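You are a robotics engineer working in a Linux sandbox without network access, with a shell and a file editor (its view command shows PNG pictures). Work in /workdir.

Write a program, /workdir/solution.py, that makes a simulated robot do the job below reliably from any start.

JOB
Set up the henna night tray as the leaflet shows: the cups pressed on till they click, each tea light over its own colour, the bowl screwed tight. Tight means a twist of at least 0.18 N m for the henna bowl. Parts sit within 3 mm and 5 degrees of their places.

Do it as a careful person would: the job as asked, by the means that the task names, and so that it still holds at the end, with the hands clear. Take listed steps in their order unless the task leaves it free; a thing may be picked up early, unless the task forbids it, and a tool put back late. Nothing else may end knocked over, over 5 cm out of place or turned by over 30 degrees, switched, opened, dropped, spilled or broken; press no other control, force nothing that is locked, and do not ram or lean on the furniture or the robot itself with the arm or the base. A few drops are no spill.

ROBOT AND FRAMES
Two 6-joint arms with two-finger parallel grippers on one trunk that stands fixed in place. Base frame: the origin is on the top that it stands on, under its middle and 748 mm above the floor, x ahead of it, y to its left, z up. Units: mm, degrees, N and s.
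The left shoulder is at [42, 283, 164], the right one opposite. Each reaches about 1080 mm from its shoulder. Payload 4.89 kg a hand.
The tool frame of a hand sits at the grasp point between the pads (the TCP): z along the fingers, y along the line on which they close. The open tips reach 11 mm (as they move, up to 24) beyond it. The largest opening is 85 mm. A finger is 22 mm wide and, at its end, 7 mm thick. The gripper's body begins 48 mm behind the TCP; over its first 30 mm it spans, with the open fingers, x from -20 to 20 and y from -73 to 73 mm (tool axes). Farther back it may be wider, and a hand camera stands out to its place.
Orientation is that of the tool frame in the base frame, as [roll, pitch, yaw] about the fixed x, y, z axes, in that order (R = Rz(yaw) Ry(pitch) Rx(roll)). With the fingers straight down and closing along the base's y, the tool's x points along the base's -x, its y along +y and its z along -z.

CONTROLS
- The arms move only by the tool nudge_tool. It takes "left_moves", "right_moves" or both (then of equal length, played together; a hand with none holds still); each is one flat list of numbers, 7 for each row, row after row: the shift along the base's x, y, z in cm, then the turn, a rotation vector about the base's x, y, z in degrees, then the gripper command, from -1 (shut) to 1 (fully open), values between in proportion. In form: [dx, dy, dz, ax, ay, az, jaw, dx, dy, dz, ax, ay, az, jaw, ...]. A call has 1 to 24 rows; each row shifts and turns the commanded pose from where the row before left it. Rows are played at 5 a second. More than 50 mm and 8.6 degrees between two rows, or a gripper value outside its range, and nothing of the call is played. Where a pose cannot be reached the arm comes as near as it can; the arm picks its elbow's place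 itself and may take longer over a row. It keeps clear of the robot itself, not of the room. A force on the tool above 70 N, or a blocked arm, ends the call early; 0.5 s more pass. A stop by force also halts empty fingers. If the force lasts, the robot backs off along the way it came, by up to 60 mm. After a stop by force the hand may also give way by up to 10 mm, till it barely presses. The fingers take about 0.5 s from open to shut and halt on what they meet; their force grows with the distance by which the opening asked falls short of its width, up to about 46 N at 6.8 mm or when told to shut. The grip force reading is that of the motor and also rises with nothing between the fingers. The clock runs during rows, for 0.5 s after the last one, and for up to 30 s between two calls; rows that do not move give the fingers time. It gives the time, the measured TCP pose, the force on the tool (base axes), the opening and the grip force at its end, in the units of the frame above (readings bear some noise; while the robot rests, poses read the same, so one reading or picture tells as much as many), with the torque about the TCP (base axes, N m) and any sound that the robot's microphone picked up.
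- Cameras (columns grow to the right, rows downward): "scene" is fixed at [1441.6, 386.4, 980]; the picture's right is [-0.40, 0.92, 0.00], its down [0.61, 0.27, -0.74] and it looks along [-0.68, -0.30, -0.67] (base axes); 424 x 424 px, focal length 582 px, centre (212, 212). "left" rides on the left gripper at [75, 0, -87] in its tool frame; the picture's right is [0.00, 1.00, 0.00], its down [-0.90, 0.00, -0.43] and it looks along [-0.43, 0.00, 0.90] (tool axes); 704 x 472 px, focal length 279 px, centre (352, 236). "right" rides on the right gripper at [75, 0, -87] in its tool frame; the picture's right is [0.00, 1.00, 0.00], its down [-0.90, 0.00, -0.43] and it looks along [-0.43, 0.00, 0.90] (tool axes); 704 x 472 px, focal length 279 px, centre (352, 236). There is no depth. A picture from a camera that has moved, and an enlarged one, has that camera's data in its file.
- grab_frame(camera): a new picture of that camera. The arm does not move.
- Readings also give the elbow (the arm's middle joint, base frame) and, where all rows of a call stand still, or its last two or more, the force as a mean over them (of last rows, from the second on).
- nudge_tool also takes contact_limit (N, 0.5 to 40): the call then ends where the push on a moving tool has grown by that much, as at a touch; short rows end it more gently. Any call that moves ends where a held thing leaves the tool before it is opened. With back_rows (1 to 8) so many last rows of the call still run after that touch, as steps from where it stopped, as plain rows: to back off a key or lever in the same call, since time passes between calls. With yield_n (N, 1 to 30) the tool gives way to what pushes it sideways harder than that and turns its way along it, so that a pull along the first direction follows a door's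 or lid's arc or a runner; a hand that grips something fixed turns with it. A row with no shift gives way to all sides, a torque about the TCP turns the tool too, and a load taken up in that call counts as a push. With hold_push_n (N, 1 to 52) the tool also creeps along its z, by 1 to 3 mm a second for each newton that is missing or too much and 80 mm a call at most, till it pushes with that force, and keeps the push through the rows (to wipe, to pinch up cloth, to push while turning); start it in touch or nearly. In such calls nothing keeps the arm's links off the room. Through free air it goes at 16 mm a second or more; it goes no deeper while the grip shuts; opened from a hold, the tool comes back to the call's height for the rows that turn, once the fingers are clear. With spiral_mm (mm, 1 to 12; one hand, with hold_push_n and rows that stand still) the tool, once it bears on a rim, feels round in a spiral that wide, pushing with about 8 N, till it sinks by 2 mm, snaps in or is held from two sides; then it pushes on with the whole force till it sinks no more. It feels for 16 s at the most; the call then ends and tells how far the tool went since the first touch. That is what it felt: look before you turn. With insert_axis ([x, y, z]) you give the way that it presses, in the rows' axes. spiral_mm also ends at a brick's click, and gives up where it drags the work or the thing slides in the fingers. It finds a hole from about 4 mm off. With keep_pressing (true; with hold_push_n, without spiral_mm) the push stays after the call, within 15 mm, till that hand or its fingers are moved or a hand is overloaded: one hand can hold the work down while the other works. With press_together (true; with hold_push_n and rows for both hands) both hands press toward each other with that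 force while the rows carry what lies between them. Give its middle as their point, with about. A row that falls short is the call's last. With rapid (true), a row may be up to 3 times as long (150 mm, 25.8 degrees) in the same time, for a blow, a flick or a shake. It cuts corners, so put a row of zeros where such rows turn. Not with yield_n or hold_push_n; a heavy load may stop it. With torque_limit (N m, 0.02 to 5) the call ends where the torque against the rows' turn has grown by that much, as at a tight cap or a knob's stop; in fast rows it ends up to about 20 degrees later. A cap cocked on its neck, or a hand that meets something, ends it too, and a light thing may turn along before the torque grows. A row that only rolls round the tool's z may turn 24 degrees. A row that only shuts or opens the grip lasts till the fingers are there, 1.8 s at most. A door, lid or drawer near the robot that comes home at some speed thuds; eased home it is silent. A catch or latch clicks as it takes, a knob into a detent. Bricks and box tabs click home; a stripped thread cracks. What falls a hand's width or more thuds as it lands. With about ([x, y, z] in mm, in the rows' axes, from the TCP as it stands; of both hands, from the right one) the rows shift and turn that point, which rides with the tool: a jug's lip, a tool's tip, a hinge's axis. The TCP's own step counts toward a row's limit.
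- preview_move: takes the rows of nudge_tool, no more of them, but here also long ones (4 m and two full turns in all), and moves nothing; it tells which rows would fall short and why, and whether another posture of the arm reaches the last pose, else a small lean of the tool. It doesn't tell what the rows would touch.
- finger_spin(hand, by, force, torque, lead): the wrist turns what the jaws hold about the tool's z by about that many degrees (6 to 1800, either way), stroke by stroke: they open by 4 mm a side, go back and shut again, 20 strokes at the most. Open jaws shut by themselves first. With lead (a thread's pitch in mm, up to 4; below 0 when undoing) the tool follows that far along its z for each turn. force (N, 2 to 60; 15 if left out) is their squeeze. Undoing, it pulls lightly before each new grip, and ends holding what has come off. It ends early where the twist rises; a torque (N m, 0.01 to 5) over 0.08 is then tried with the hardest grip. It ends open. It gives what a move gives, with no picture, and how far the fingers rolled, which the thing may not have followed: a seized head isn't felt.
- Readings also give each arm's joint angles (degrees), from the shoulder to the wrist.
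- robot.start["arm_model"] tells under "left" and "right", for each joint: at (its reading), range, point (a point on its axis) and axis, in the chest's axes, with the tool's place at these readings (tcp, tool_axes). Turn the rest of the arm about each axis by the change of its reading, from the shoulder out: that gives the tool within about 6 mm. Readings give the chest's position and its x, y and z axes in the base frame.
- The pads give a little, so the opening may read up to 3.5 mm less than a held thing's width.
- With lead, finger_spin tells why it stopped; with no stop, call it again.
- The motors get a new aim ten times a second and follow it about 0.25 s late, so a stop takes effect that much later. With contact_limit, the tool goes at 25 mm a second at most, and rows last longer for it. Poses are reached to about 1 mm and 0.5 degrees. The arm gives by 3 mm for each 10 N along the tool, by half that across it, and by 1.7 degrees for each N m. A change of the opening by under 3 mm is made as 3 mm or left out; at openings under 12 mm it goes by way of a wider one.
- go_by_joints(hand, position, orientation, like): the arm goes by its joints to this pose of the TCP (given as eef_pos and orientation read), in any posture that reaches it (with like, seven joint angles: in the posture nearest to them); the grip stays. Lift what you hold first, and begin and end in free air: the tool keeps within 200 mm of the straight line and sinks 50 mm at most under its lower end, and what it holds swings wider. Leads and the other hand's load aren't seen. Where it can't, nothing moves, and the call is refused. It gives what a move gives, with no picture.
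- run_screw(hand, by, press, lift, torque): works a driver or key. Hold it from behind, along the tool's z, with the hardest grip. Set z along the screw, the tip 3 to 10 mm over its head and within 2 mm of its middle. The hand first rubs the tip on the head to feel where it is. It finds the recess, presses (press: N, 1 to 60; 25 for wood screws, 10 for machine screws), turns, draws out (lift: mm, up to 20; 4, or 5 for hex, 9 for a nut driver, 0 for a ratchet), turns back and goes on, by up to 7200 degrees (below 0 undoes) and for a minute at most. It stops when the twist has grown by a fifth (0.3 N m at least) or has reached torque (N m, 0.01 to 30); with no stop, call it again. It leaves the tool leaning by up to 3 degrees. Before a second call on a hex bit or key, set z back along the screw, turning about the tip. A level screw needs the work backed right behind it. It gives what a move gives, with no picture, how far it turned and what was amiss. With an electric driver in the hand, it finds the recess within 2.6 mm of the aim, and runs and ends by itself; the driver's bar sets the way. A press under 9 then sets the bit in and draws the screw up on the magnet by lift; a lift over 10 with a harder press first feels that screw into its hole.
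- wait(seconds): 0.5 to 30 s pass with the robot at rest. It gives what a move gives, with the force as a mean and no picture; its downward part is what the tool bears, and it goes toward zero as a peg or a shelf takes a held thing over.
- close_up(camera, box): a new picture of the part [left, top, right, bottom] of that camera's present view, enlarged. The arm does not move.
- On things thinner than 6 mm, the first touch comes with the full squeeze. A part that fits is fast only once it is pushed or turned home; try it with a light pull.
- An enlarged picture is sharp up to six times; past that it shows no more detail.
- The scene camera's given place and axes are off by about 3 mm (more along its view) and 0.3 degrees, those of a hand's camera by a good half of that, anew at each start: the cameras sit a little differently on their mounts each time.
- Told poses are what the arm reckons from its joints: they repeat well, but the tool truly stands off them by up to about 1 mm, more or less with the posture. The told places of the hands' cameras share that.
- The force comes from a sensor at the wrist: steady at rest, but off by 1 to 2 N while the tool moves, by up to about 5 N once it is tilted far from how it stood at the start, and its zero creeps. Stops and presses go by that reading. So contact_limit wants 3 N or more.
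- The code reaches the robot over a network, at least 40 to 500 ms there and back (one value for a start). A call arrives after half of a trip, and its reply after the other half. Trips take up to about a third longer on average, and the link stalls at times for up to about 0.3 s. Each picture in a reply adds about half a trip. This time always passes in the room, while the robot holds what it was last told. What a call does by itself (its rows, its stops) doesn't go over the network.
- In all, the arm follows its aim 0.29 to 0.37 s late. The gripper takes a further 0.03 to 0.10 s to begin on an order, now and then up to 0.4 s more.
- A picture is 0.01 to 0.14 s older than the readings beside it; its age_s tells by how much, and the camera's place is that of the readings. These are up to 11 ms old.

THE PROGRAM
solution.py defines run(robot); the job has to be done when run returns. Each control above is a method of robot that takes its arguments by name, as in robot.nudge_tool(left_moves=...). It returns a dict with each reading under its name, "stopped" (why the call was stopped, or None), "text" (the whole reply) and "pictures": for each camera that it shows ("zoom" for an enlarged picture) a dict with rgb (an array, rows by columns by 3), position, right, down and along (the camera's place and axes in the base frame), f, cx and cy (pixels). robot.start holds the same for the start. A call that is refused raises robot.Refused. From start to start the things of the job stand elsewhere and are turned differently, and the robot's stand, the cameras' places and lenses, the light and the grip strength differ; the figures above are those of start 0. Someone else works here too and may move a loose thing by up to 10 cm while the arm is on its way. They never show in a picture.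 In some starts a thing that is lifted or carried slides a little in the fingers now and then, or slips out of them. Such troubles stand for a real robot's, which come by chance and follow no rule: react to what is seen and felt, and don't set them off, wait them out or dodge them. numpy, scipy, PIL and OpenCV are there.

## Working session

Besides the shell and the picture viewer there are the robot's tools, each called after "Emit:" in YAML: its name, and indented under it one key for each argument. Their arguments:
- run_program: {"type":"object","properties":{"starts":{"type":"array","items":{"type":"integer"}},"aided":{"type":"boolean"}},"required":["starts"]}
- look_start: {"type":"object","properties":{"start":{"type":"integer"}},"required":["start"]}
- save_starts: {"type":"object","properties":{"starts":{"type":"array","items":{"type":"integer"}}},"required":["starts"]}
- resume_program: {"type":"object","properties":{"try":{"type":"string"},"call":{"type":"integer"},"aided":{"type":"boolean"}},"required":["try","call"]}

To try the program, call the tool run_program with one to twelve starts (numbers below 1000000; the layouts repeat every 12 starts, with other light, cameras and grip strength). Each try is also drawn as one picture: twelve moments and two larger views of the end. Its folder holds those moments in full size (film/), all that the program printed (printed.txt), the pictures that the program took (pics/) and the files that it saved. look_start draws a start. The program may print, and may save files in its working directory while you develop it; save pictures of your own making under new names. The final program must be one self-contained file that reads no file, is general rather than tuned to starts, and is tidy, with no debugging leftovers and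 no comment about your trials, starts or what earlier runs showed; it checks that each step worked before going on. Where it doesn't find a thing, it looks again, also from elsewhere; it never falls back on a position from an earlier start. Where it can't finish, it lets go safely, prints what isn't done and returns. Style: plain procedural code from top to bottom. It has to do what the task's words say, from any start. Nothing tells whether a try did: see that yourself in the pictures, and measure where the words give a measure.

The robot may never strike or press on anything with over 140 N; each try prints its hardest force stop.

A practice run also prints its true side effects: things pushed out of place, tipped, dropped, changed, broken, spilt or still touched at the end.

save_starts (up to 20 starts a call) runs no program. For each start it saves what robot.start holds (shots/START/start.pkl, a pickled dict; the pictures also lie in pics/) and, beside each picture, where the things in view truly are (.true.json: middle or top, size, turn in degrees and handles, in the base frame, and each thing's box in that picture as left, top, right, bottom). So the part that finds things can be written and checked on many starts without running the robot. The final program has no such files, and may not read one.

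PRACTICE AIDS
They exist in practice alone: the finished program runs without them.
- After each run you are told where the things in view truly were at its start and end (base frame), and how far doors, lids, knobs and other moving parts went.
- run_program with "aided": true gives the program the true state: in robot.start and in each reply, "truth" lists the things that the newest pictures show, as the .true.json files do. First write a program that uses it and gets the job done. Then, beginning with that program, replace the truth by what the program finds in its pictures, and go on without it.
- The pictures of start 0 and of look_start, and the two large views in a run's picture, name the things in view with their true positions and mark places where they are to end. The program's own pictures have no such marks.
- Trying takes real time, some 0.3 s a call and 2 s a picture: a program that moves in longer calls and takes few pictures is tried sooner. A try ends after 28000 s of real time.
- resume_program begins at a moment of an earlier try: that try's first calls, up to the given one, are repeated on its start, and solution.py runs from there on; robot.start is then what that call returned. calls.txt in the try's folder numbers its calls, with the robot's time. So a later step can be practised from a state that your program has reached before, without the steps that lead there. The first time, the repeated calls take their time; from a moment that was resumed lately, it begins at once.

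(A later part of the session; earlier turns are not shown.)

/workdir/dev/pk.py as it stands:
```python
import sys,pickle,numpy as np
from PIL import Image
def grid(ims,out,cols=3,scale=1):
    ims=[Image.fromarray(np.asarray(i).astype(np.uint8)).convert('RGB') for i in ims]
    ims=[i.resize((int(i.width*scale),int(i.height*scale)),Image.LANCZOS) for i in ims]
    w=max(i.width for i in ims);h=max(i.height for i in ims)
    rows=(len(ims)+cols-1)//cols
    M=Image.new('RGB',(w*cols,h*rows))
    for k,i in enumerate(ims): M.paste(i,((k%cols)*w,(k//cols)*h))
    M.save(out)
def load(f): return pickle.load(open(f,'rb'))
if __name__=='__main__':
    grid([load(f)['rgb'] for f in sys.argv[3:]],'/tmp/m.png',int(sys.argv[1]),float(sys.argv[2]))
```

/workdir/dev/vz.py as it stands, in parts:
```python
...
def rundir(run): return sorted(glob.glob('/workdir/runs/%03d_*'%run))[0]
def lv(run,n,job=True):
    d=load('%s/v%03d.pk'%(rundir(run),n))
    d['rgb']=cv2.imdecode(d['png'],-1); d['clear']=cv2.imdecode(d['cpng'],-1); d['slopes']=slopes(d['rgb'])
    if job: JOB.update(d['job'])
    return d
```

Emit:
run_program:
  starts: [0,1,14,4,5,6,7,8,21,10,11]
  aided: true

```text
start 0: the program ran to its end; ended at 90 s after 38 calls; force stops 0; side effects: none; picture: runs/008_start0/film.png
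truly, at the start (base frame, mm): henna tray middle [359.0, 49.0, 39.0], turned 47.0 degrees; turned pillar middle [639.0, 291.0, 31.0], turned 47.0 degrees; cone carrier middle [612.0, 160.0, 9.0], turned 77.0 degrees; domed lid middle [350.0, -217.0, 19.0], turned -151.0 degrees; bridal henna cone middle [475.0, 232.0, 60.0], turned 47.0 degrees; tea light middle [209.0, -171.0, 8.0], turned 137.0 degrees; bridal henna cone middle [509.0, 269.0, 60.0], turned 47.0 degrees; tea light middle [226.0, -322.0, 8.0], turned 89.0 degrees; bridal henna cone middle [543.0, 305.0, 60.0], turned 47.0 degrees; tea light middle [307.0, -274.0, 8.0], turned 46.0 degrees; bridal henna cone middle [577.0, 342.0, 60.0], turned 47.0 degrees; tea light middle [298.0, -151.0, 8.0], turned -13.0 degrees; henna bowl middle [784.0, 204.0, 20.0], turned -88.0 degrees; candle cup middle [55.0, -197.0, 12.0], turned 24.0 degrees; candle cup middle [131.0, -129.0, 12.0], turned -46.0 degrees; candle cup middle [168.0, -52.0, 12.0], turned -82.0 degrees
truly, at the end (base frame, mm): henna tray middle [359.0, 49.0, 39.0], turned 47.0 degrees; turned pillar middle [639.0, 291.0, 31.0], turned 47.0 degrees; cone carrier middle [612.0, 160.0, 9.0], turned 77.0 degrees; domed lid middle [350.0, -217.0, 19.0], turned -151.0 degrees; bridal henna cone middle [475.0, 232.0, 60.0], turned 47.0 degrees; tea light middle [209.0, -171.0, 8.0], turned 137.0 degrees; bridal henna cone middle [509.0, 269.0, 60.0], turned 47.0 degrees; tea light middle [226.0, -322.0, 8.0], turned 89.0 degrees; bridal henna cone middle [543.0, 305.0, 60.0], turned 47.0 degrees; tea light middle [307.0, -274.0, 8.0], turned 46.0 degrees; bridal henna cone middle [577.0, 342.0, 60.0], turned 47.0 degrees; tea light middle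 [298.0, -151.0, 8.0], turned -13.0 degrees; henna bowl middle [784.0, 204.0, 20.0], turned -88.0 degrees; candle cup middle [55.0, -197.0, 12.0], turned 24.0 degrees; candle cup middle [131.0, -129.0, 12.0], turned -46.0 degrees; candle cup middle [168.0, -52.0, 12.0], turned -82.0 degrees

start 1: the program ran to its end; ended at 102 s after 39 calls; force stops 0; side effects: none; picture: runs/008_start1/film.png
truly, at the start (base frame, mm): henna tray middle [463.0, 58.0, 39.0], turned 89.0 degrees; turned pillar middle [493.0, 428.0, 31.0], turned 88.0 degrees; cone carrier middle [558.0, 310.0, 9.0], turned 118.0 degrees; domed lid middle [586.0, -155.0, 19.0], turned 89.0 degrees; bridal henna cone middle [407.0, 277.0, 60.0], turned 88.0 degrees; tea light middle [458.0, -232.0, 8.0], turned 89.0 degrees; bridal henna cone middle [409.0, 327.0, 60.0], turned 88.0 degrees; tea light middle [547.0, -346.0, 8.0], turned -152.0 degrees; bridal henna cone middle [411.0, 377.0, 60.0], turned 88.0 degrees; tea light middle [602.0, -237.0, 8.0], turned 154.0 degrees; bridal henna cone middle [413.0, 427.0, 60.0], turned 88.0 degrees; tea light middle [514.0, -175.0, 8.0], turned 174.0 degrees; henna bowl middle [603.0, 496.0, 15.0], turned 175.0 degrees; candle cup middle [379.0, -333.0, 12.0], turned -1.0 degrees; candle cup middle [365.0, -221.0, 12.0], turned 107.0 degrees; candle cup middle [283.0, -160.0, 4.0], turned 65.0 degrees
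truly, at the end (base frame, mm): henna tray middle [463.0, 58.0, 39.0], turned 89.0 degrees; turned pillar middle [493.0, 428.0, 31.0], turned 88.0 degrees; cone carrier middle [558.0, 310.0, 9.0], turned 118.0 degrees; domed lid middle [586.0, -155.0, 19.0], turned 89.0 degrees; bridal henna cone middle [407.0, 277.0, 60.0], turned 88.0 degrees; tea light middle [458.0, -232.0, 8.0], turned 89.0 degrees; bridal henna cone middle [409.0, 327.0, 60.0], turned 88.0 degrees; tea light middle [547.0, -346.0, 8.0], turned -152.0 degrees; bridal henna cone middle [411.0, 377.0, 60.0], turned 88.0 degrees; tea light middle [602.0, -237.0, 8.0], turned 154.0 degrees; bridal henna cone middle [413.0, 427.0, 60.0], turned 88.0 degrees; tea light middle [514.0, -175.0, 8.0], turned 174.0 degrees; henna bowl middle [603.0, 496.0, 15.0], turned 175.0 degrees; candle cup middle [379.0, -333.0, 12.0], turned -1.0 degrees; candle cup middle [365.0, -221.0, 12.0], turned 107.0 degrees; candle cup middle [283.0, -160.0, 4.0], turned 65.0 degrees

start 14: the program ran to its end; ended at 93 s after 38 calls; force stops 0; side effects: none; picture: runs/008_start14/film.png
truly, at the start (base frame, mm): henna tray middle [362.0, -28.0, 39.0], turned 139.0 degrees; turned pillar middle [103.0, 259.0, 31.0], turned -47.0 degrees; cone carrier middle [222.0, 206.0, 9.0], turned 170.0 degrees; domed lid middle [571.0, -87.0, 19.0], turned -96.0 degrees; bridal henna cone middle [157.0, 66.0, 60.0], turned 140.0 degrees; tea light middle [589.0, -202.0, 8.0], turned 140.0 degrees; bridal henna cone middle [118.0, 98.0, 60.0], turned 140.0 degrees; tea light middle [744.0, -190.0, 8.0], turned 38.0 degrees; bridal henna cone middle [80.0, 130.0, 60.0], turned 140.0 degrees; tea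 light middle [673.0, -72.0, 8.0], turned -33.0 degrees; bridal henna cone middle [42.0, 162.0, 60.0], turned 140.0 degrees; tea light middle [529.0, -153.0, 8.0], turned 140.0 degrees; henna bowl middle [173.0, 319.0, 20.0], turned 50.0 degrees; candle cup middle [617.0, -351.0, 12.0], turned 127.0 degrees; candle cup middle [539.0, -262.0, 12.0], turned 50.0 degrees; candle cup middle [479.0, -213.0, 12.0], turned 50.0 degrees
truly, at the end (base frame, mm): henna tray middle [362.0, -28.0, 39.0], turned 139.0 degrees; turned pillar middle [103.0, 259.0, 31.0], turned -47.0 degrees; cone carrier middle [222.0, 206.0, 9.0], turned 170.0 degrees; domed lid middle [571.0, -87.0, 19.0], turned -96.0 degrees; bridal henna cone middle [157.0, 66.0, 60.0], turned 140.0 degrees; tea light middle [589.0, -202.0, 8.0], turned 140.0 degrees; bridal henna cone middle [118.0, 98.0, 60.0], turned 140.0 degrees; tea light middle [744.0, -190.0, 8.0], turned 38.0 degrees; bridal henna cone middle [80.0, 130.0, 60.0], turned 140.0 degrees; tea light middle [673.0, -72.0, 8.0], turned -33.0 degrees; bridal henna cone middle [42.0, 162.0, 60.0], turned 140.0 degrees; tea light middle [529.0, -153.0, 8.0], turned 140.0 degrees; henna bowl middle [173.0, 319.0, 20.0], turned 50.0 degrees; candle cup middle [617.0, -351.0, 12.0], turned 127.0 degrees; candle cup middle [539.0, -262.0, 12.0], turned 50.0 degrees; candle cup middle [479.0, -213.0, 12.0], turned 50.0 degrees

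start 4: the program ran to its end; ended at 86 s after 37 calls; force stops 0; side effects: none; picture: runs/008_start4/film.png
truly, at the start (base frame, mm): henna tray middle [358.0, 28.0, 39.0], turned 47.0 degrees; turned pillar middle [612.0, 297.0, 31.0], turned 47.0 degrees; cone carrier middle [586.0, 165.0, 9.0], turned 77.0 degrees; domed lid middle [308.0, -208.0, 19.0], turned 49.0 degrees; bridal henna cone middle [448.0, 237.0, 60.0], turned 47.0 degrees; tea light middle [161.0, -183.0, 8.0], turned 49.0 degrees; bridal henna cone middle [482.0, 274.0, 60.0], turned 47.0 degrees; tea light middle [209.0, -346.0, 8.0], turned -115.0 degrees; bridal henna cone middle [516.0, 311.0, 60.0], turned 47.0 degrees; tea light middle [238.0, -250.0, 8.0], turned 49.0 degrees; bridal henna cone middle [550.0, 348.0, 60.0], turned 47.0 degrees; tea light middle [212.0, -125.0, 8.0], turned 49.0 degrees; henna bowl middle [763.0, 250.0, 15.0], turned -178.0 degrees; candle cup middle [30.0, -179.0, 12.0], turned -166.0 degrees; candle cup middle [115.0, -140.0, 12.0], turned 66.0 degrees; candle cup middle [137.0, -45.0, 12.0], turned 63.0 degrees
truly, at the end (base frame, mm): henna tray middle [358.0, 28.0, 39.0], turned 47.0 degrees; turned pillar middle [612.0, 297.0, 31.0], turned 47.0 degrees; cone carrier middle [586.0, 165.0, 9.0], turned 77.0 degrees; domed lid middle [308.0, -208.0, 19.0], turned 49.0 degrees; bridal henna cone middle [448.0, 237.0, 60.0], turned 47.0 degrees; tea light middle [161.0, -183.0, 8.0], turned 49.0 degrees; bridal henna cone middle [482.0, 274.0, 60.0], turned 47.0 degrees; tea light middle [209.0, -346.0, 8.0], turned -115.0 degrees; bridal henna cone middle [516.0, 311.0, 60.0], turned 47.0 degrees; tea light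 middle [238.0, -250.0, 8.0], turned 49.0 degrees; bridal henna cone middle [550.0, 348.0, 60.0], turned 47.0 degrees; tea light middle [212.0, -125.0, 8.0], turned 49.0 degrees; henna bowl middle [763.0, 250.0, 15.0], turned -178.0 degrees; candle cup middle [30.0, -179.0, 12.0], turned -166.0 degrees; candle cup middle [115.0, -140.0, 12.0], turned 66.0 degrees; candle cup middle [137.0, -45.0, 12.0], turned 63.0 degrees

start 5: the program ran to its end; ended at 94 s after 36 calls; force stops 0; side effects: none; picture: runs/008_start5/film.png
truly, at the start (base frame, mm): henna tray middle [368.0, 48.0, 39.0], turned 39.0 degrees; turned pillar middle [677.0, 248.0, 31.0], turned 37.0 degrees; cone carrier middle [629.0, 122.0, 9.0], turned 67.0 degrees; domed lid middle [302.0, -186.0, 19.0], turned 138.0 degrees; bridal henna cone middle [506.0, 217.0, 60.0], turned 37.0 degrees; tea light middle [152.0, -136.0, 8.0], turned 67.0 degrees; bridal henna cone middle [545.0, 248.0, 60.0], turned 37.0 degrees; tea light middle [188.0, -301.0, 8.0], turned -90.0 degrees; bridal henna cone middle [585.0, 278.0, 60.0], turned 37.0 degrees; tea light middle [227.0, -226.0, 8.0], turned 35.0 degrees; bridal henna cone middle [625.0, 308.0, 60.0], turned 37.0 degrees; tea light middle [240.0, -140.0, 8.0], turned -78.0 degrees; henna bowl middle [749.0, 146.0, 20.0], turned -53.0 degrees; candle cup middle [52.0, -146.0, 12.0], turned 53.0 degrees; candle cup middle [99.0, -93.0, 12.0], turned -51.0 degrees; candle cup middle [193.0, -36.0, 12.0], turned -72.0 degrees
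truly, at the end (base frame, mm): henna tray middle [368.0, 48.0, 39.0], turned 39.0 degrees; turned pillar middle [677.0, 248.0, 31.0], turned 37.0 degrees; cone carrier middle [629.0, 122.0, 9.0], turned 67.0 degrees; domed lid middle [302.0, -186.0, 19.0], turned 138.0 degrees; bridal henna cone middle [506.0, 217.0, 60.0], turned 37.0 degrees; tea light middle [152.0, -136.0, 8.0], turned 67.0 degrees; bridal henna cone middle [545.0, 248.0, 60.0], turned 37.0 degrees; tea light middle [188.0, -301.0, 8.0], turned -90.0 degrees; bridal henna cone middle [585.0, 278.0, 60.0], turned 37.0 degrees; tea light middle [227.0, -226.0, 8.0], turned 35.0 degrees; bridal henna cone middle [625.0, 308.0, 60.0], turned 37.0 degrees; tea light middle [240.0, -140.0, 8.0], turned -78.0 degrees; henna bowl middle [749.0, 146.0, 20.0], turned -53.0 degrees; candle cup middle [52.0, -146.0, 12.0], turned 53.0 degrees; candle cup middle [99.0, -93.0, 12.0], turned -51.0 degrees; candle cup middle [193.0, -36.0, 12.0], turned -72.0 degrees

start 6: the program ran to its end; ended at 101 s after 40 calls; force stops 0; side effects: none; picture: runs/008_start6/film.png
truly, at the start (base frame, mm): henna tray middle [502.0, 59.0, 42.0], turned 97.0 degrees; turned pillar middle [468.0, 419.0, 34.0], turned 94.0 degrees; cone carrier middle [608.0, 304.0, 12.0], turned 178.0 degrees; domed lid middle [638.0, -137.0, 22.0], turned -145.0 degrees; bridal henna cone middle [399.0, 259.0, 63.0], turned 94.0 degrees; tea light middle [531.0, -235.0, 11.0], turned -20.0 degrees; bridal henna cone middle [395.0, 309.0, 63.0], turned 94.0 degrees; tea light middle [464.0, -237.0, 11.0], turned -59.0 degrees; bridal henna cone middle [392.0, 359.0, 63.0], turned 94.0 degrees; tea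 light middle [606.0, -234.0, 11.0], turned 94.0 degrees; bridal henna cone middle [389.0, 408.0, 63.0], turned 94.0 degrees; tea light middle [520.0, -168.0, 11.0], turned -49.0 degrees; henna bowl middle [311.0, 420.0, 17.0], turned 35.0 degrees; candle cup middle [431.0, -323.0, 15.0], turned 4.0 degrees; candle cup middle [392.0, -251.0, 15.0], turned -180.0 degrees; candle cup middle [366.0, -174.0, 11.0], turned -25.0 degrees
truly, at the end (base frame, mm): henna tray middle [502.0, 59.0, 42.0], turned 97.0 degrees; turned pillar middle [468.0, 419.0, 34.0], turned 94.0 degrees; cone carrier middle [608.0, 304.0, 12.0], turned 178.0 degrees; domed lid middle [638.0, -137.0, 22.0], turned -145.0 degrees; bridal henna cone middle [399.0, 259.0, 63.0], turned 94.0 degrees; tea light middle [531.0, -235.0, 11.0], turned -20.0 degrees; bridal henna cone middle [395.0, 309.0, 63.0], turned 94.0 degrees; tea light middle [464.0, -237.0, 11.0], turned -59.0 degrees; bridal henna cone middle [392.0, 359.0, 63.0], turned 94.0 degrees; tea light middle [606.0, -234.0, 11.0], turned 94.0 degrees; bridal henna cone middle [389.0, 408.0, 63.0], turned 94.0 degrees; tea light middle [520.0, -168.0, 11.0], turned -49.0 degrees; henna bowl middle [311.0, 420.0, 17.0], turned 35.0 degrees; candle cup middle [431.0, -323.0, 15.0], turned 4.0 degrees; candle cup middle [392.0, -251.0, 15.0], turned -180.0 degrees; candle cup middle [366.0, -174.0, 11.0], turned -25.0 degrees

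start 7: the program ran to its end; ended at 115 s after 40 calls; force stops 0; side effects: none; picture: runs/008_start7/film.png
truly, at the start (base frame, mm): henna tray middle [341.0, 43.0, 41.0], turned 48.0 degrees; turned pillar middle [603.0, 307.0, 33.0], turned 48.0 degrees; cone carrier middle [631.0, 148.0, 11.0], turned 159.0 degrees; domed lid middle [302.0, -182.0, 21.0], turned -114.0 degrees; bridal henna cone middle [440.0, 244.0, 62.0], turned 48.0 degrees; tea light middle [173.0, -229.0, 10.0], turned 150.0 degrees; bridal henna cone middle [474.0, 281.0, 62.0], turned 48.0 degrees; tea light middle [186.0, -362.0, 10.0], turned -58.0 degrees; bridal henna cone middle [507.0, 319.0, 62.0], turned 48.0 degrees; tea light middle [264.0, -257.0, 10.0], turned -160.0 degrees; bridal henna cone middle [540.0, 356.0, 62.0], turned 48.0 degrees; tea light middle [229.0, -146.0, 10.0], turned 23.0 degrees; henna bowl middle [697.0, 266.0, 22.0], turned 55.0 degrees; candle cup middle [49.0, -189.0, 14.0], turned -42.0 degrees; candle cup middle [68.0, -103.0, 14.0], turned 128.0 degrees; candle cup middle [124.0, -20.0, 11.0], turned -149.0 degrees
truly, at the end (base frame, mm): henna tray middle [341.0, 43.0, 41.0], turned 48.0 degrees; turned pillar middle [603.0, 307.0, 33.0], turned 48.0 degrees; cone carrier middle [631.0, 148.0, 11.0], turned 159.0 degrees; domed lid middle [302.0, -182.0, 21.0], turned -114.0 degrees; bridal henna cone middle [440.0, 244.0, 62.0], turned 48.0 degrees; tea light middle [173.0, -229.0, 10.0], turned 150.0 degrees; bridal henna cone middle [474.0, 281.0, 62.0], turned 48.0 degrees; tea light middle [186.0, -362.0, 10.0], turned -58.0 degrees; bridal henna cone middle [507.0, 319.0, 62.0], turned 48.0 degrees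; tea light middle [264.0, -257.0, 10.0], turned -160.0 degrees; bridal henna cone middle [540.0, 356.0, 62.0], turned 48.0 degrees; tea light middle [229.0, -146.0, 10.0], turned 23.0 degrees; henna bowl middle [697.0, 266.0, 22.0], turned 55.0 degrees; candle cup middle [49.0, -189.0, 14.0], turned -42.0 degrees; candle cup middle [68.0, -103.0, 14.0], turned 128.0 degrees; candle cup middle [124.0, -20.0, 11.0], turned -149.0 degrees

start 8: the program ran to its end; ended at 97 s after 38 calls; force stops 0; side effects: none; picture: runs/008_start8/film.png
truly, at the start (base frame, mm): henna tray middle [351.0, 1.0, 40.0], turned 44.0 degrees; turned pillar middle [643.0, 247.0, 32.0], turned 40.0 degrees; cone carrier middle [552.0, 121.0, 10.0], turned -142.0 degrees; domed lid middle [242.0, -195.0, 20.0], turned -52.0 degrees; bridal henna cone middle [472.0, 209.0, 61.0], turned 40.0 degrees; tea light middle [130.0, -207.0, 9.0], turned 166.0 degrees; bridal henna cone middle [511.0, 241.0, 61.0], turned 40.0 degrees; tea light middle [167.0, -388.0, 9.0], turned -20.0 degrees; bridal henna cone middle [549.0, 273.0, 61.0], turned 40.0 degrees; tea light middle [186.0, -264.0, 9.0], turned -113.0 degrees; bridal henna cone middle [588.0, 305.0, 61.0], turned 40.0 degrees; tea light middle [202.0, -144.0, 9.0], turned 43.0 degrees; henna bowl middle [734.0, 180.0, 21.0], turned -162.0 degrees; candle cup middle [6.0, -188.0, 13.0], turned -13.0 degrees; candle cup middle [91.0, -141.0, 13.0], turned -47.0 degrees; candle cup middle [148.0, -87.0, 13.0], turned -47.0 degrees
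truly, at the end (base frame, mm): henna tray middle [351.0, 1.0, 40.0], turned 44.0 degrees; turned pillar middle [643.0, 247.0, 32.0], turned 40.0 degrees; cone carrier middle [552.0, 121.0, 10.0], turned -142.0 degrees; domed lid middle [242.0, -195.0, 20.0], turned -52.0 degrees; bridal henna cone middle [472.0, 209.0, 61.0], turned 40.0 degrees; tea light middle [130.0, -207.0, 9.0], turned 166.0 degrees; bridal henna cone middle [511.0, 241.0, 61.0], turned 40.0 degrees; tea light middle [167.0, -388.0, 9.0], turned -20.0 degrees; bridal henna cone middle [549.0, 273.0, 61.0], turned 40.0 degrees; tea light middle [186.0, -264.0, 9.0], turned -113.0 degrees; bridal henna cone middle [588.0, 305.0, 61.0], turned 40.0 degrees; tea light middle [202.0, -144.0, 9.0], turned 43.0 degrees; henna bowl middle [734.0, 180.0, 21.0], turned -162.0 degrees; candle cup middle [6.0, -188.0, 13.0], turned -13.0 degrees; candle cup middle [91.0, -141.0, 13.0], turned -47.0 degrees; candle cup middle [148.0, -87.0, 13.0], turned -47.0 degrees

start 21: the program ran to its end; ended at 93 s after 38 calls; force stops 0; side effects: none; picture: runs/008_start21/film.png
truly, at the start (base frame, mm): henna tray middle [384.0, 23.0, 45.0], turned 44.0 degrees; turned pillar middle [653.0, 253.0, 37.0], turned 67.0 degrees; cone carrier middle [618.0, 122.0, 15.0], turned -29.0 degrees; domed lid middle [292.0, -212.0, 25.0], turned 36.0 degrees; bridal henna cone middle [467.0, 239.0, 66.0], turned 45.0 degrees; tea light middle [176.0, -169.0, 14.0], turned 3.0 degrees; bridal henna cone middle [502.0, 274.0, 66.0], turned 45.0 degrees; tea light middle [121.0, -308.0, 14.0], turned 139.0 degrees; bridal henna cone middle [538.0, 309.0, 66.0], turned 45.0 degrees;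 tea light middle [209.0, -218.0, 14.0], turned 119.0 degrees; bridal henna cone middle [573.0, 344.0, 66.0], turned 45.0 degrees; tea light middle [280.0, -134.0, 14.0], turned -70.0 degrees; henna bowl middle [747.0, 188.0, 26.0], turned 51.0 degrees; candle cup middle [45.0, -139.0, 18.0], turned -54.0 degrees; candle cup middle [108.0, -93.0, 18.0], turned -54.0 degrees; candle cup middle [165.0, -19.0, 18.0], turned -50.0 degrees
truly, at the end (base frame, mm): henna tray middle [384.0, 23.0, 45.0], turned 44.0 degrees; turned pillar middle [653.0, 253.0, 37.0], turned 67.0 degrees; cone carrier middle [618.0, 122.0, 15.0], turned -29.0 degrees; domed lid middle [292.0, -212.0, 25.0], turned 36.0 degrees; bridal henna cone middle [467.0, 239.0, 66.0], turned 45.0 degrees; tea light middle [176.0, -169.0, 14.0], turned 3.0 degrees; bridal henna cone middle [502.0, 274.0, 66.0], turned 45.0 degrees; tea light middle [121.0, -308.0, 14.0], turned 139.0 degrees; bridal henna cone middle [538.0, 309.0, 66.0], turned 45.0 degrees; tea light middle [209.0, -218.0, 14.0], turned 119.0 degrees; bridal henna cone middle [573.0, 344.0, 66.0], turned 45.0 degrees; tea light middle [280.0, -134.0, 14.0], turned -70.0 degrees; henna bowl middle [747.0, 188.0, 26.0], turned 51.0 degrees; candle cup middle [45.0, -139.0, 18.0], turned -54.0 degrees; candle cup middle [108.0, -93.0, 18.0], turned -54.0 degrees; candle cup middle [165.0, -19.0, 18.0], turned -50.0 degrees

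start 10: the program ran to its end; ended at 103 s after 40 calls; force stops 0; side effects: none; picture: runs/008_start10/film.png
truly, at the start (base frame, mm): henna tray middle [531.0, -22.0, 45.0], turned 86.0 degrees; turned pillar middle [544.0, 341.0, 37.0], turned 86.0 degrees; cone carrier middle [605.0, 221.0, 15.0], turned 116.0 degrees; domed lid middle [604.0, -216.0, 25.0], turned 78.0 degrees; bridal henna cone middle [452.0, 192.0, 66.0], turned 86.0 degrees; tea light middle [504.0, -306.0, 14.0], turned -128.0 degrees; bridal henna cone middle [456.0, 242.0, 66.0], turned 86.0 degrees; tea light middle [597.0, -413.0, 14.0], turned 26.0 degrees; bridal henna cone middle [460.0, 292.0, 66.0], turned 86.0 degrees; tea light middle [627.0, -333.0, 14.0], turned -57.0 degrees; bridal henna cone middle [464.0, 342.0, 66.0], turned 86.0 degrees; tea light middle [522.0, -224.0, 14.0], turned 29.0 degrees; henna bowl middle [714.0, 388.0, 21.0], turned -43.0 degrees; candle cup middle [402.0, -388.0, 18.0], turned -4.0 degrees; candle cup middle [408.0, -311.0, 18.0], turned -4.0 degrees; candle cup middle [354.0, -233.0, 14.0], turned -163.0 degrees
truly, at the end (base frame, mm): henna tray middle [531.0, -22.0, 45.0], turned 86.0 degrees; turned pillar middle [544.0, 341.0, 37.0], turned 86.0 degrees; cone carrier middle [605.0, 221.0, 15.0], turned 116.0 degrees; domed lid middle [604.0, -216.0, 25.0], turned 78.0 degrees; bridal henna cone middle [452.0, 192.0, 66.0], turned 86.0 degrees; tea light middle [504.0, -306.0, 14.0], turned -128.0 degrees; bridal henna cone middle [456.0, 242.0, 66.0], turned 86.0 degrees; tea light middle [597.0, -413.0, 14.0], turned 26.0 degrees; bridal henna cone middle [460.0, 292.0, 66.0], turned 86.0 degrees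; tea light middle [627.0, -333.0, 14.0], turned -57.0 degrees; bridal henna cone middle [464.0, 342.0, 66.0], turned 86.0 degrees; tea light middle [522.0, -224.0, 14.0], turned 29.0 degrees; henna bowl middle [714.0, 388.0, 21.0], turned -43.0 degrees; candle cup middle [402.0, -388.0, 18.0], turned -4.0 degrees; candle cup middle [408.0, -311.0, 18.0], turned -4.0 degrees; candle cup middle [354.0, -233.0, 14.0], turned -163.0 degrees

start 11: the program ran to its end; ended at 99 s after 38 calls; force stops 0; side effects: none; picture: runs/008_start11/film.png
truly, at the start (base frame, mm): henna tray middle [351.0, -63.0, 44.0], turned 134.0 degrees; turned pillar middle [74.0, 191.0, 36.0], turned 138.0 degrees; cone carrier middle [206.0, 167.0, 14.0], turned 168.0 degrees; domed lid middle [589.0, -89.0, 24.0], turned -129.0 degrees; bridal henna cone middle [136.0, 28.0, 65.0], turned 138.0 degrees; tea light middle [575.0, -254.0, 13.0], turned -14.0 degrees; bridal henna cone middle [99.0, 62.0, 65.0], turned 138.0 degrees; tea light middle [735.0, -223.0, 13.0], turned 46.0 degrees; bridal henna cone middle [61.0, 95.0, 65.0], turned 138.0 degrees; tea light middle [637.0, -155.0, 13.0], turned -112.0 degrees; bridal henna cone middle [24.0, 128.0, 65.0], turned 138.0 degrees; tea light middle [491.0, -185.0, 13.0], turned -40.0 degrees; henna bowl middle [160.0, 281.0, 25.0], turned 48.0 degrees; candle cup middle [575.0, -390.0, 17.0], turned 25.0 degrees; candle cup middle [500.0, -320.0, 17.0], turned 123.0 degrees; candle cup middle [408.0, -294.0, 14.0], turned 7.0 degrees
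truly, at the end (base frame, mm): henna tray middle [351.0, -63.0, 44.0], turned 134.0 degrees; turned pillar middle [74.0, 191.0, 36.0], turned 138.0 degrees; cone carrier middle [206.0, 167.0, 14.0], turned 168.0 degrees; domed lid middle [589.0, -89.0, 24.0], turned -129.0 degrees; bridal henna cone middle [136.0, 28.0, 65.0], turned 138.0 degrees; tea light middle [575.0, -254.0, 13.0], turned -14.0 degrees; bridal henna cone middle [99.0, 62.0, 65.0], turned 138.0 degrees; tea light middle [735.0, -223.0, 13.0], turned 46.0 degrees; bridal henna cone middle [61.0, 95.0, 65.0], turned 138.0 degrees; tea light middle [637.0, -155.0, 13.0], turned -112.0 degrees; bridal henna cone middle [24.0, 128.0, 65.0], turned 138.0 degrees; tea light middle [491.0, -185.0, 13.0], turned -40.0 degrees; henna bowl middle [160.0, 281.0, 25.0], turned 48.0 degrees; candle cup middle [575.0, -390.0, 17.0], turned 25.0 degrees; candle cup middle [500.0, -320.0, 17.0], turned 123.0 degrees; candle cup middle [408.0, -294.0, 14.0], turned 7.0 degrees
```

```bash
cd /workdir && for d in runs/008_*; do echo $d $(grep -c . $d/log.txt) $(grep -E "!!|Traceback" $d/log.txt | head -2); grep mounts $d/log.txt | sed 's/.*mounts//' | cut -c1-420; done
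sed -i "s|def rundir(run): .*|def rundir(run): return sorted(glob.glob('/workdir/runs/%03d_start%s'%(run if isinstance(run,tuple) else (run,'*'))))[0]|" dev/vz.py
cat >> dev/vz.py <<'E'
def nviews(run): return len(glob.glob(rundir(run)+'/v*.pk'))
E
cat > /tmp/t.py <<'E'
from vz import *
ims=[]
for s in sys.argv[1:]:
    r=(8,s); n=nviews(r)
    ims+=[lv(r,i)['rgb'] for i in range(n-5,n+1)]
grid(ims,'/tmp/m.png',3,0.8)
E
./py /tmp/t.py 6 7
```

```text
runs/008_start0 50
 {'scene': [0.66, 1.46, 1.5, 0.02, 0.26, -0.15], 'left': [0.41, -2.18, 2.99, 0.1, -0.03, 0.07], 'right': [-0.18, -1.82, 2.56, -0.09, -0.11, 0.17]} [357.9, 49.1, -1.8] t0.0/21 y47.3 leaflet [261.2, 181.4, -6.9] t0.0/161 y47.4 (([204.2, -205.4, -2.9] t0.0/0 y43.9, 114.07, 144.88, 0, 4.00), ([599.8, 218.9, -2.9] t0.0/0 y47.3, 116.24, 146.36, 0, 4.00))
runs/008_start1 51
 {'scene': [-2.78, 0.16, 2.92, 0.19, 0.09, 0.45], 'left': [1.51, -0.55, 0.13, -0.06, -0.13, 0.16], 'right': [0.95, -0.89, 2.37, 0.03, -0.14, -0.01]} [462.2, 58.2, -2.2] t0.0/47 y-90.4 leaflet [277.4, 126.4, -7.5] t0.0/168 y90.5 (([518.1, 347.0, -3.5] t0.0/0 y87.4, 116.60, 139.34, 0, 4.00), ([485.9, -232.5, -3.5] t0.0/0 y89.3, 113.97, 145.06, 0, 4.00))
runs/008_start10 52
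 {'scene': [-3.32, 0.53, 0.75, -0.2, 0.06, -0.18], 'left': [0.55, -0.13, -2.27, 0.2, 0.02, 0.11], 'right': [-0.74, 1.27, -2.86, -0.06, 0.17, -0.08]} [530.7, -21.3, 3.2] t0.0/95 y86.1 leaflet [279.9, -54.6, -2.3] t0.0/121 y86.0 (([566.3, 259.4, 1.7] t0.0/0 y85.4, 116.88, 138.53, 0, 4.00), ([512.6, -318.4, 1.7] t0.0/0 y85.5, 114.81, 145.94, 0, 4.00))
runs/008_start11 50
 {'scene': [-0.32, 0.97, 2.23, -0.13, -0.14, -0.23], 'left': [1.98, -1.05, 0.72, -0.06, 0.02, -0.04], 'right': [2.22, 0.99, 0.16, 0.0, 0.21, 0.13]} [351.2, -62.6, 1.5] t0.0/1 y-46.1 leaflet [302.3, -213.1, -3.9] t0.0/99 y131.4 (([580.4, -232.7, 0.1] t0.0/0 y48.1, 146.64, 116.74, 0, 4.00), ([154.9, 160.4, 0.1] t0.0/0 y48.3, 135.08, 113.41, 0, 4.00))
runs/008_start14 50
 {'scene': [2.77, 2.07, -2.61, 0.19, 0.18, -0.16], 'left': [0.62, -2.2, 0.26, -0.04, 0.17, 0.02], 'right': [-0.74, 1.91, -1.11, 0.02, 0.11, -0.03]} [362.3, -28.8, -2.7] t0.0/114 y-41.3 leaflet [259.9, -187.3, -8.3] t0.0/152 y127.3 (([607.5, -181.4, -4.3] t0.0/0 y50.4, 146.95, 116.72, 0, 4.00), ([180.0, 207.9, -4.3] t0.0/0 y50.2, 121.77, 114.73, 0, 4.00))
runs/008_start21 50
 {'scene': [0.44, -0.07, 8.57, 0.09, 0.25, -0.0], 'left': [1.33, -0.34, 0.2, -0.13, 0.13, -0.03], 'right': [0.93, -1.36, 4.11, -0.09, 0.04, 0.2]} [383.7, 22.3, 3.2] t0.0/72 y44.4 leaflet [301.0, 179.4, -2.6] t0.0/100 y51.3 (([169.0, -178.0, 1.4] t0.0/0 y36.2, 115.61, 145.95, 0, 4.00), ([590.5, 219.8, 1.4] t0.0/0 y44.4, 116.59, 146.14, 0, 4.00))
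runs/008_start4 49
 {'scene': [-4.28, 0.62, 0.49, -0.02, 0.03, -0.01], 'left': [1.43, 0.23, -2.37, -0.11, -0.2, 0.09], 'right': [1.43, 1.05, -3.25, 0.11, -0.18, 0.02]} [357.7, 28.5, -2.4] t0.0/-103 y47.0 leaflet [314.4, 241.2, -8.3] t0.0/110 y49.2 (([574.7, 223.4, -4.3] t0.0/0 y47.2, 116.69, 146.90, 0, 4.00), ([176.4, -205.1, -4.3] t0.0/0 y48.4, 120.27, 145.43, 0, 4.00))
runs/008_start5 48
 {'scene': [1.79, -1.39, -0.82, 0.15, 0.01, 0.04], 'left': [0.93, 0.94, -0.72, 0.12, 0.09, 0.13], 'right': [-0.74, -0.53, 0.63, -0.13, -0.08, 0.11]} [367.9, 48.1, -2.9] t0.0/-55 y39.2 leaflet [362.0, 235.7, -8.0] t0.0/-33 y45.5 (([165.0, -173.6, -4.0] t0.0/0 y38.9, 113.82, 145.99, 0, 4.00), ([625.9, 183.9, -4.0] t0.0/0 y37.4, 116.68, 147.00, 0, 4.00))
runs/008_start6 52
 {'scene': [-3.37, -0.32, 1.92, 0.04, -0.1, 0.06], 'left': [2.59, -2.96, 1.68, -0.05, -0.12, 0.01], 'right': [1.36, -0.87, -0.32, -0.26, -0.04, 0.05]} [501.8, 59.3, -0.1] t0.0/-79 y-83.3 leaflet [274.0, 92.7, -6.0] t0.0/131 y92.7 (([530.2, -238.0, -2.0] t0.0/0 y3.5, 146.62, 115.10, 0, 4.00), ([507.5, 341.9, -2.0] t0.0/0 y3.5, 133.30, 117.13, 0, 4.00))
runs/008_start7 52
 {'scene': [-3.28, 1.9, -1.3, -0.03, 0.31, 0.18], 'left': [2.22, 0.44, 1.15, -0.07, -0.1, 0.26], 'right': [0.36, 0.04, 0.64, -0.03, -0.08, 0.18]} [342.0, 43.4, -1.0] t0.0/-123 y48.0 leaflet [227.2, 187.2, -5.6] t0.0/153 y52.5 (([179.1, -198.8, -1.6] t0.0/0 y48.0, 115.08, 146.30, 0, 4.00), ([566.5, 233.1, -1.6] t0.0/0 y47.9, 116.72, 147.03, 0, 4.00))
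runs/008_start8 50
 {'scene': [-1.99, -0.71, 5.12, 0.12, 0.22, 0.32], 'left': [0.91, 0.67, 0.17, 0.11, -0.14, -0.03], 'right': [1.54, -0.93, -0.98, 0.11, -0.12, 0.12]} [350.6, 0.5, -2.4] t0.0/-95 y43.6 leaflet [279.1, 173.0, -7.4] t0.0/99 y40.5 (([158.7, -220.2, -3.4] t0.0/0 y43.0, 121.14, 145.56, 0, 4.00), ([595.0, 179.8, -3.4] t0.0/0 y39.4, 116.67, 146.78, 0, 4.00))
```

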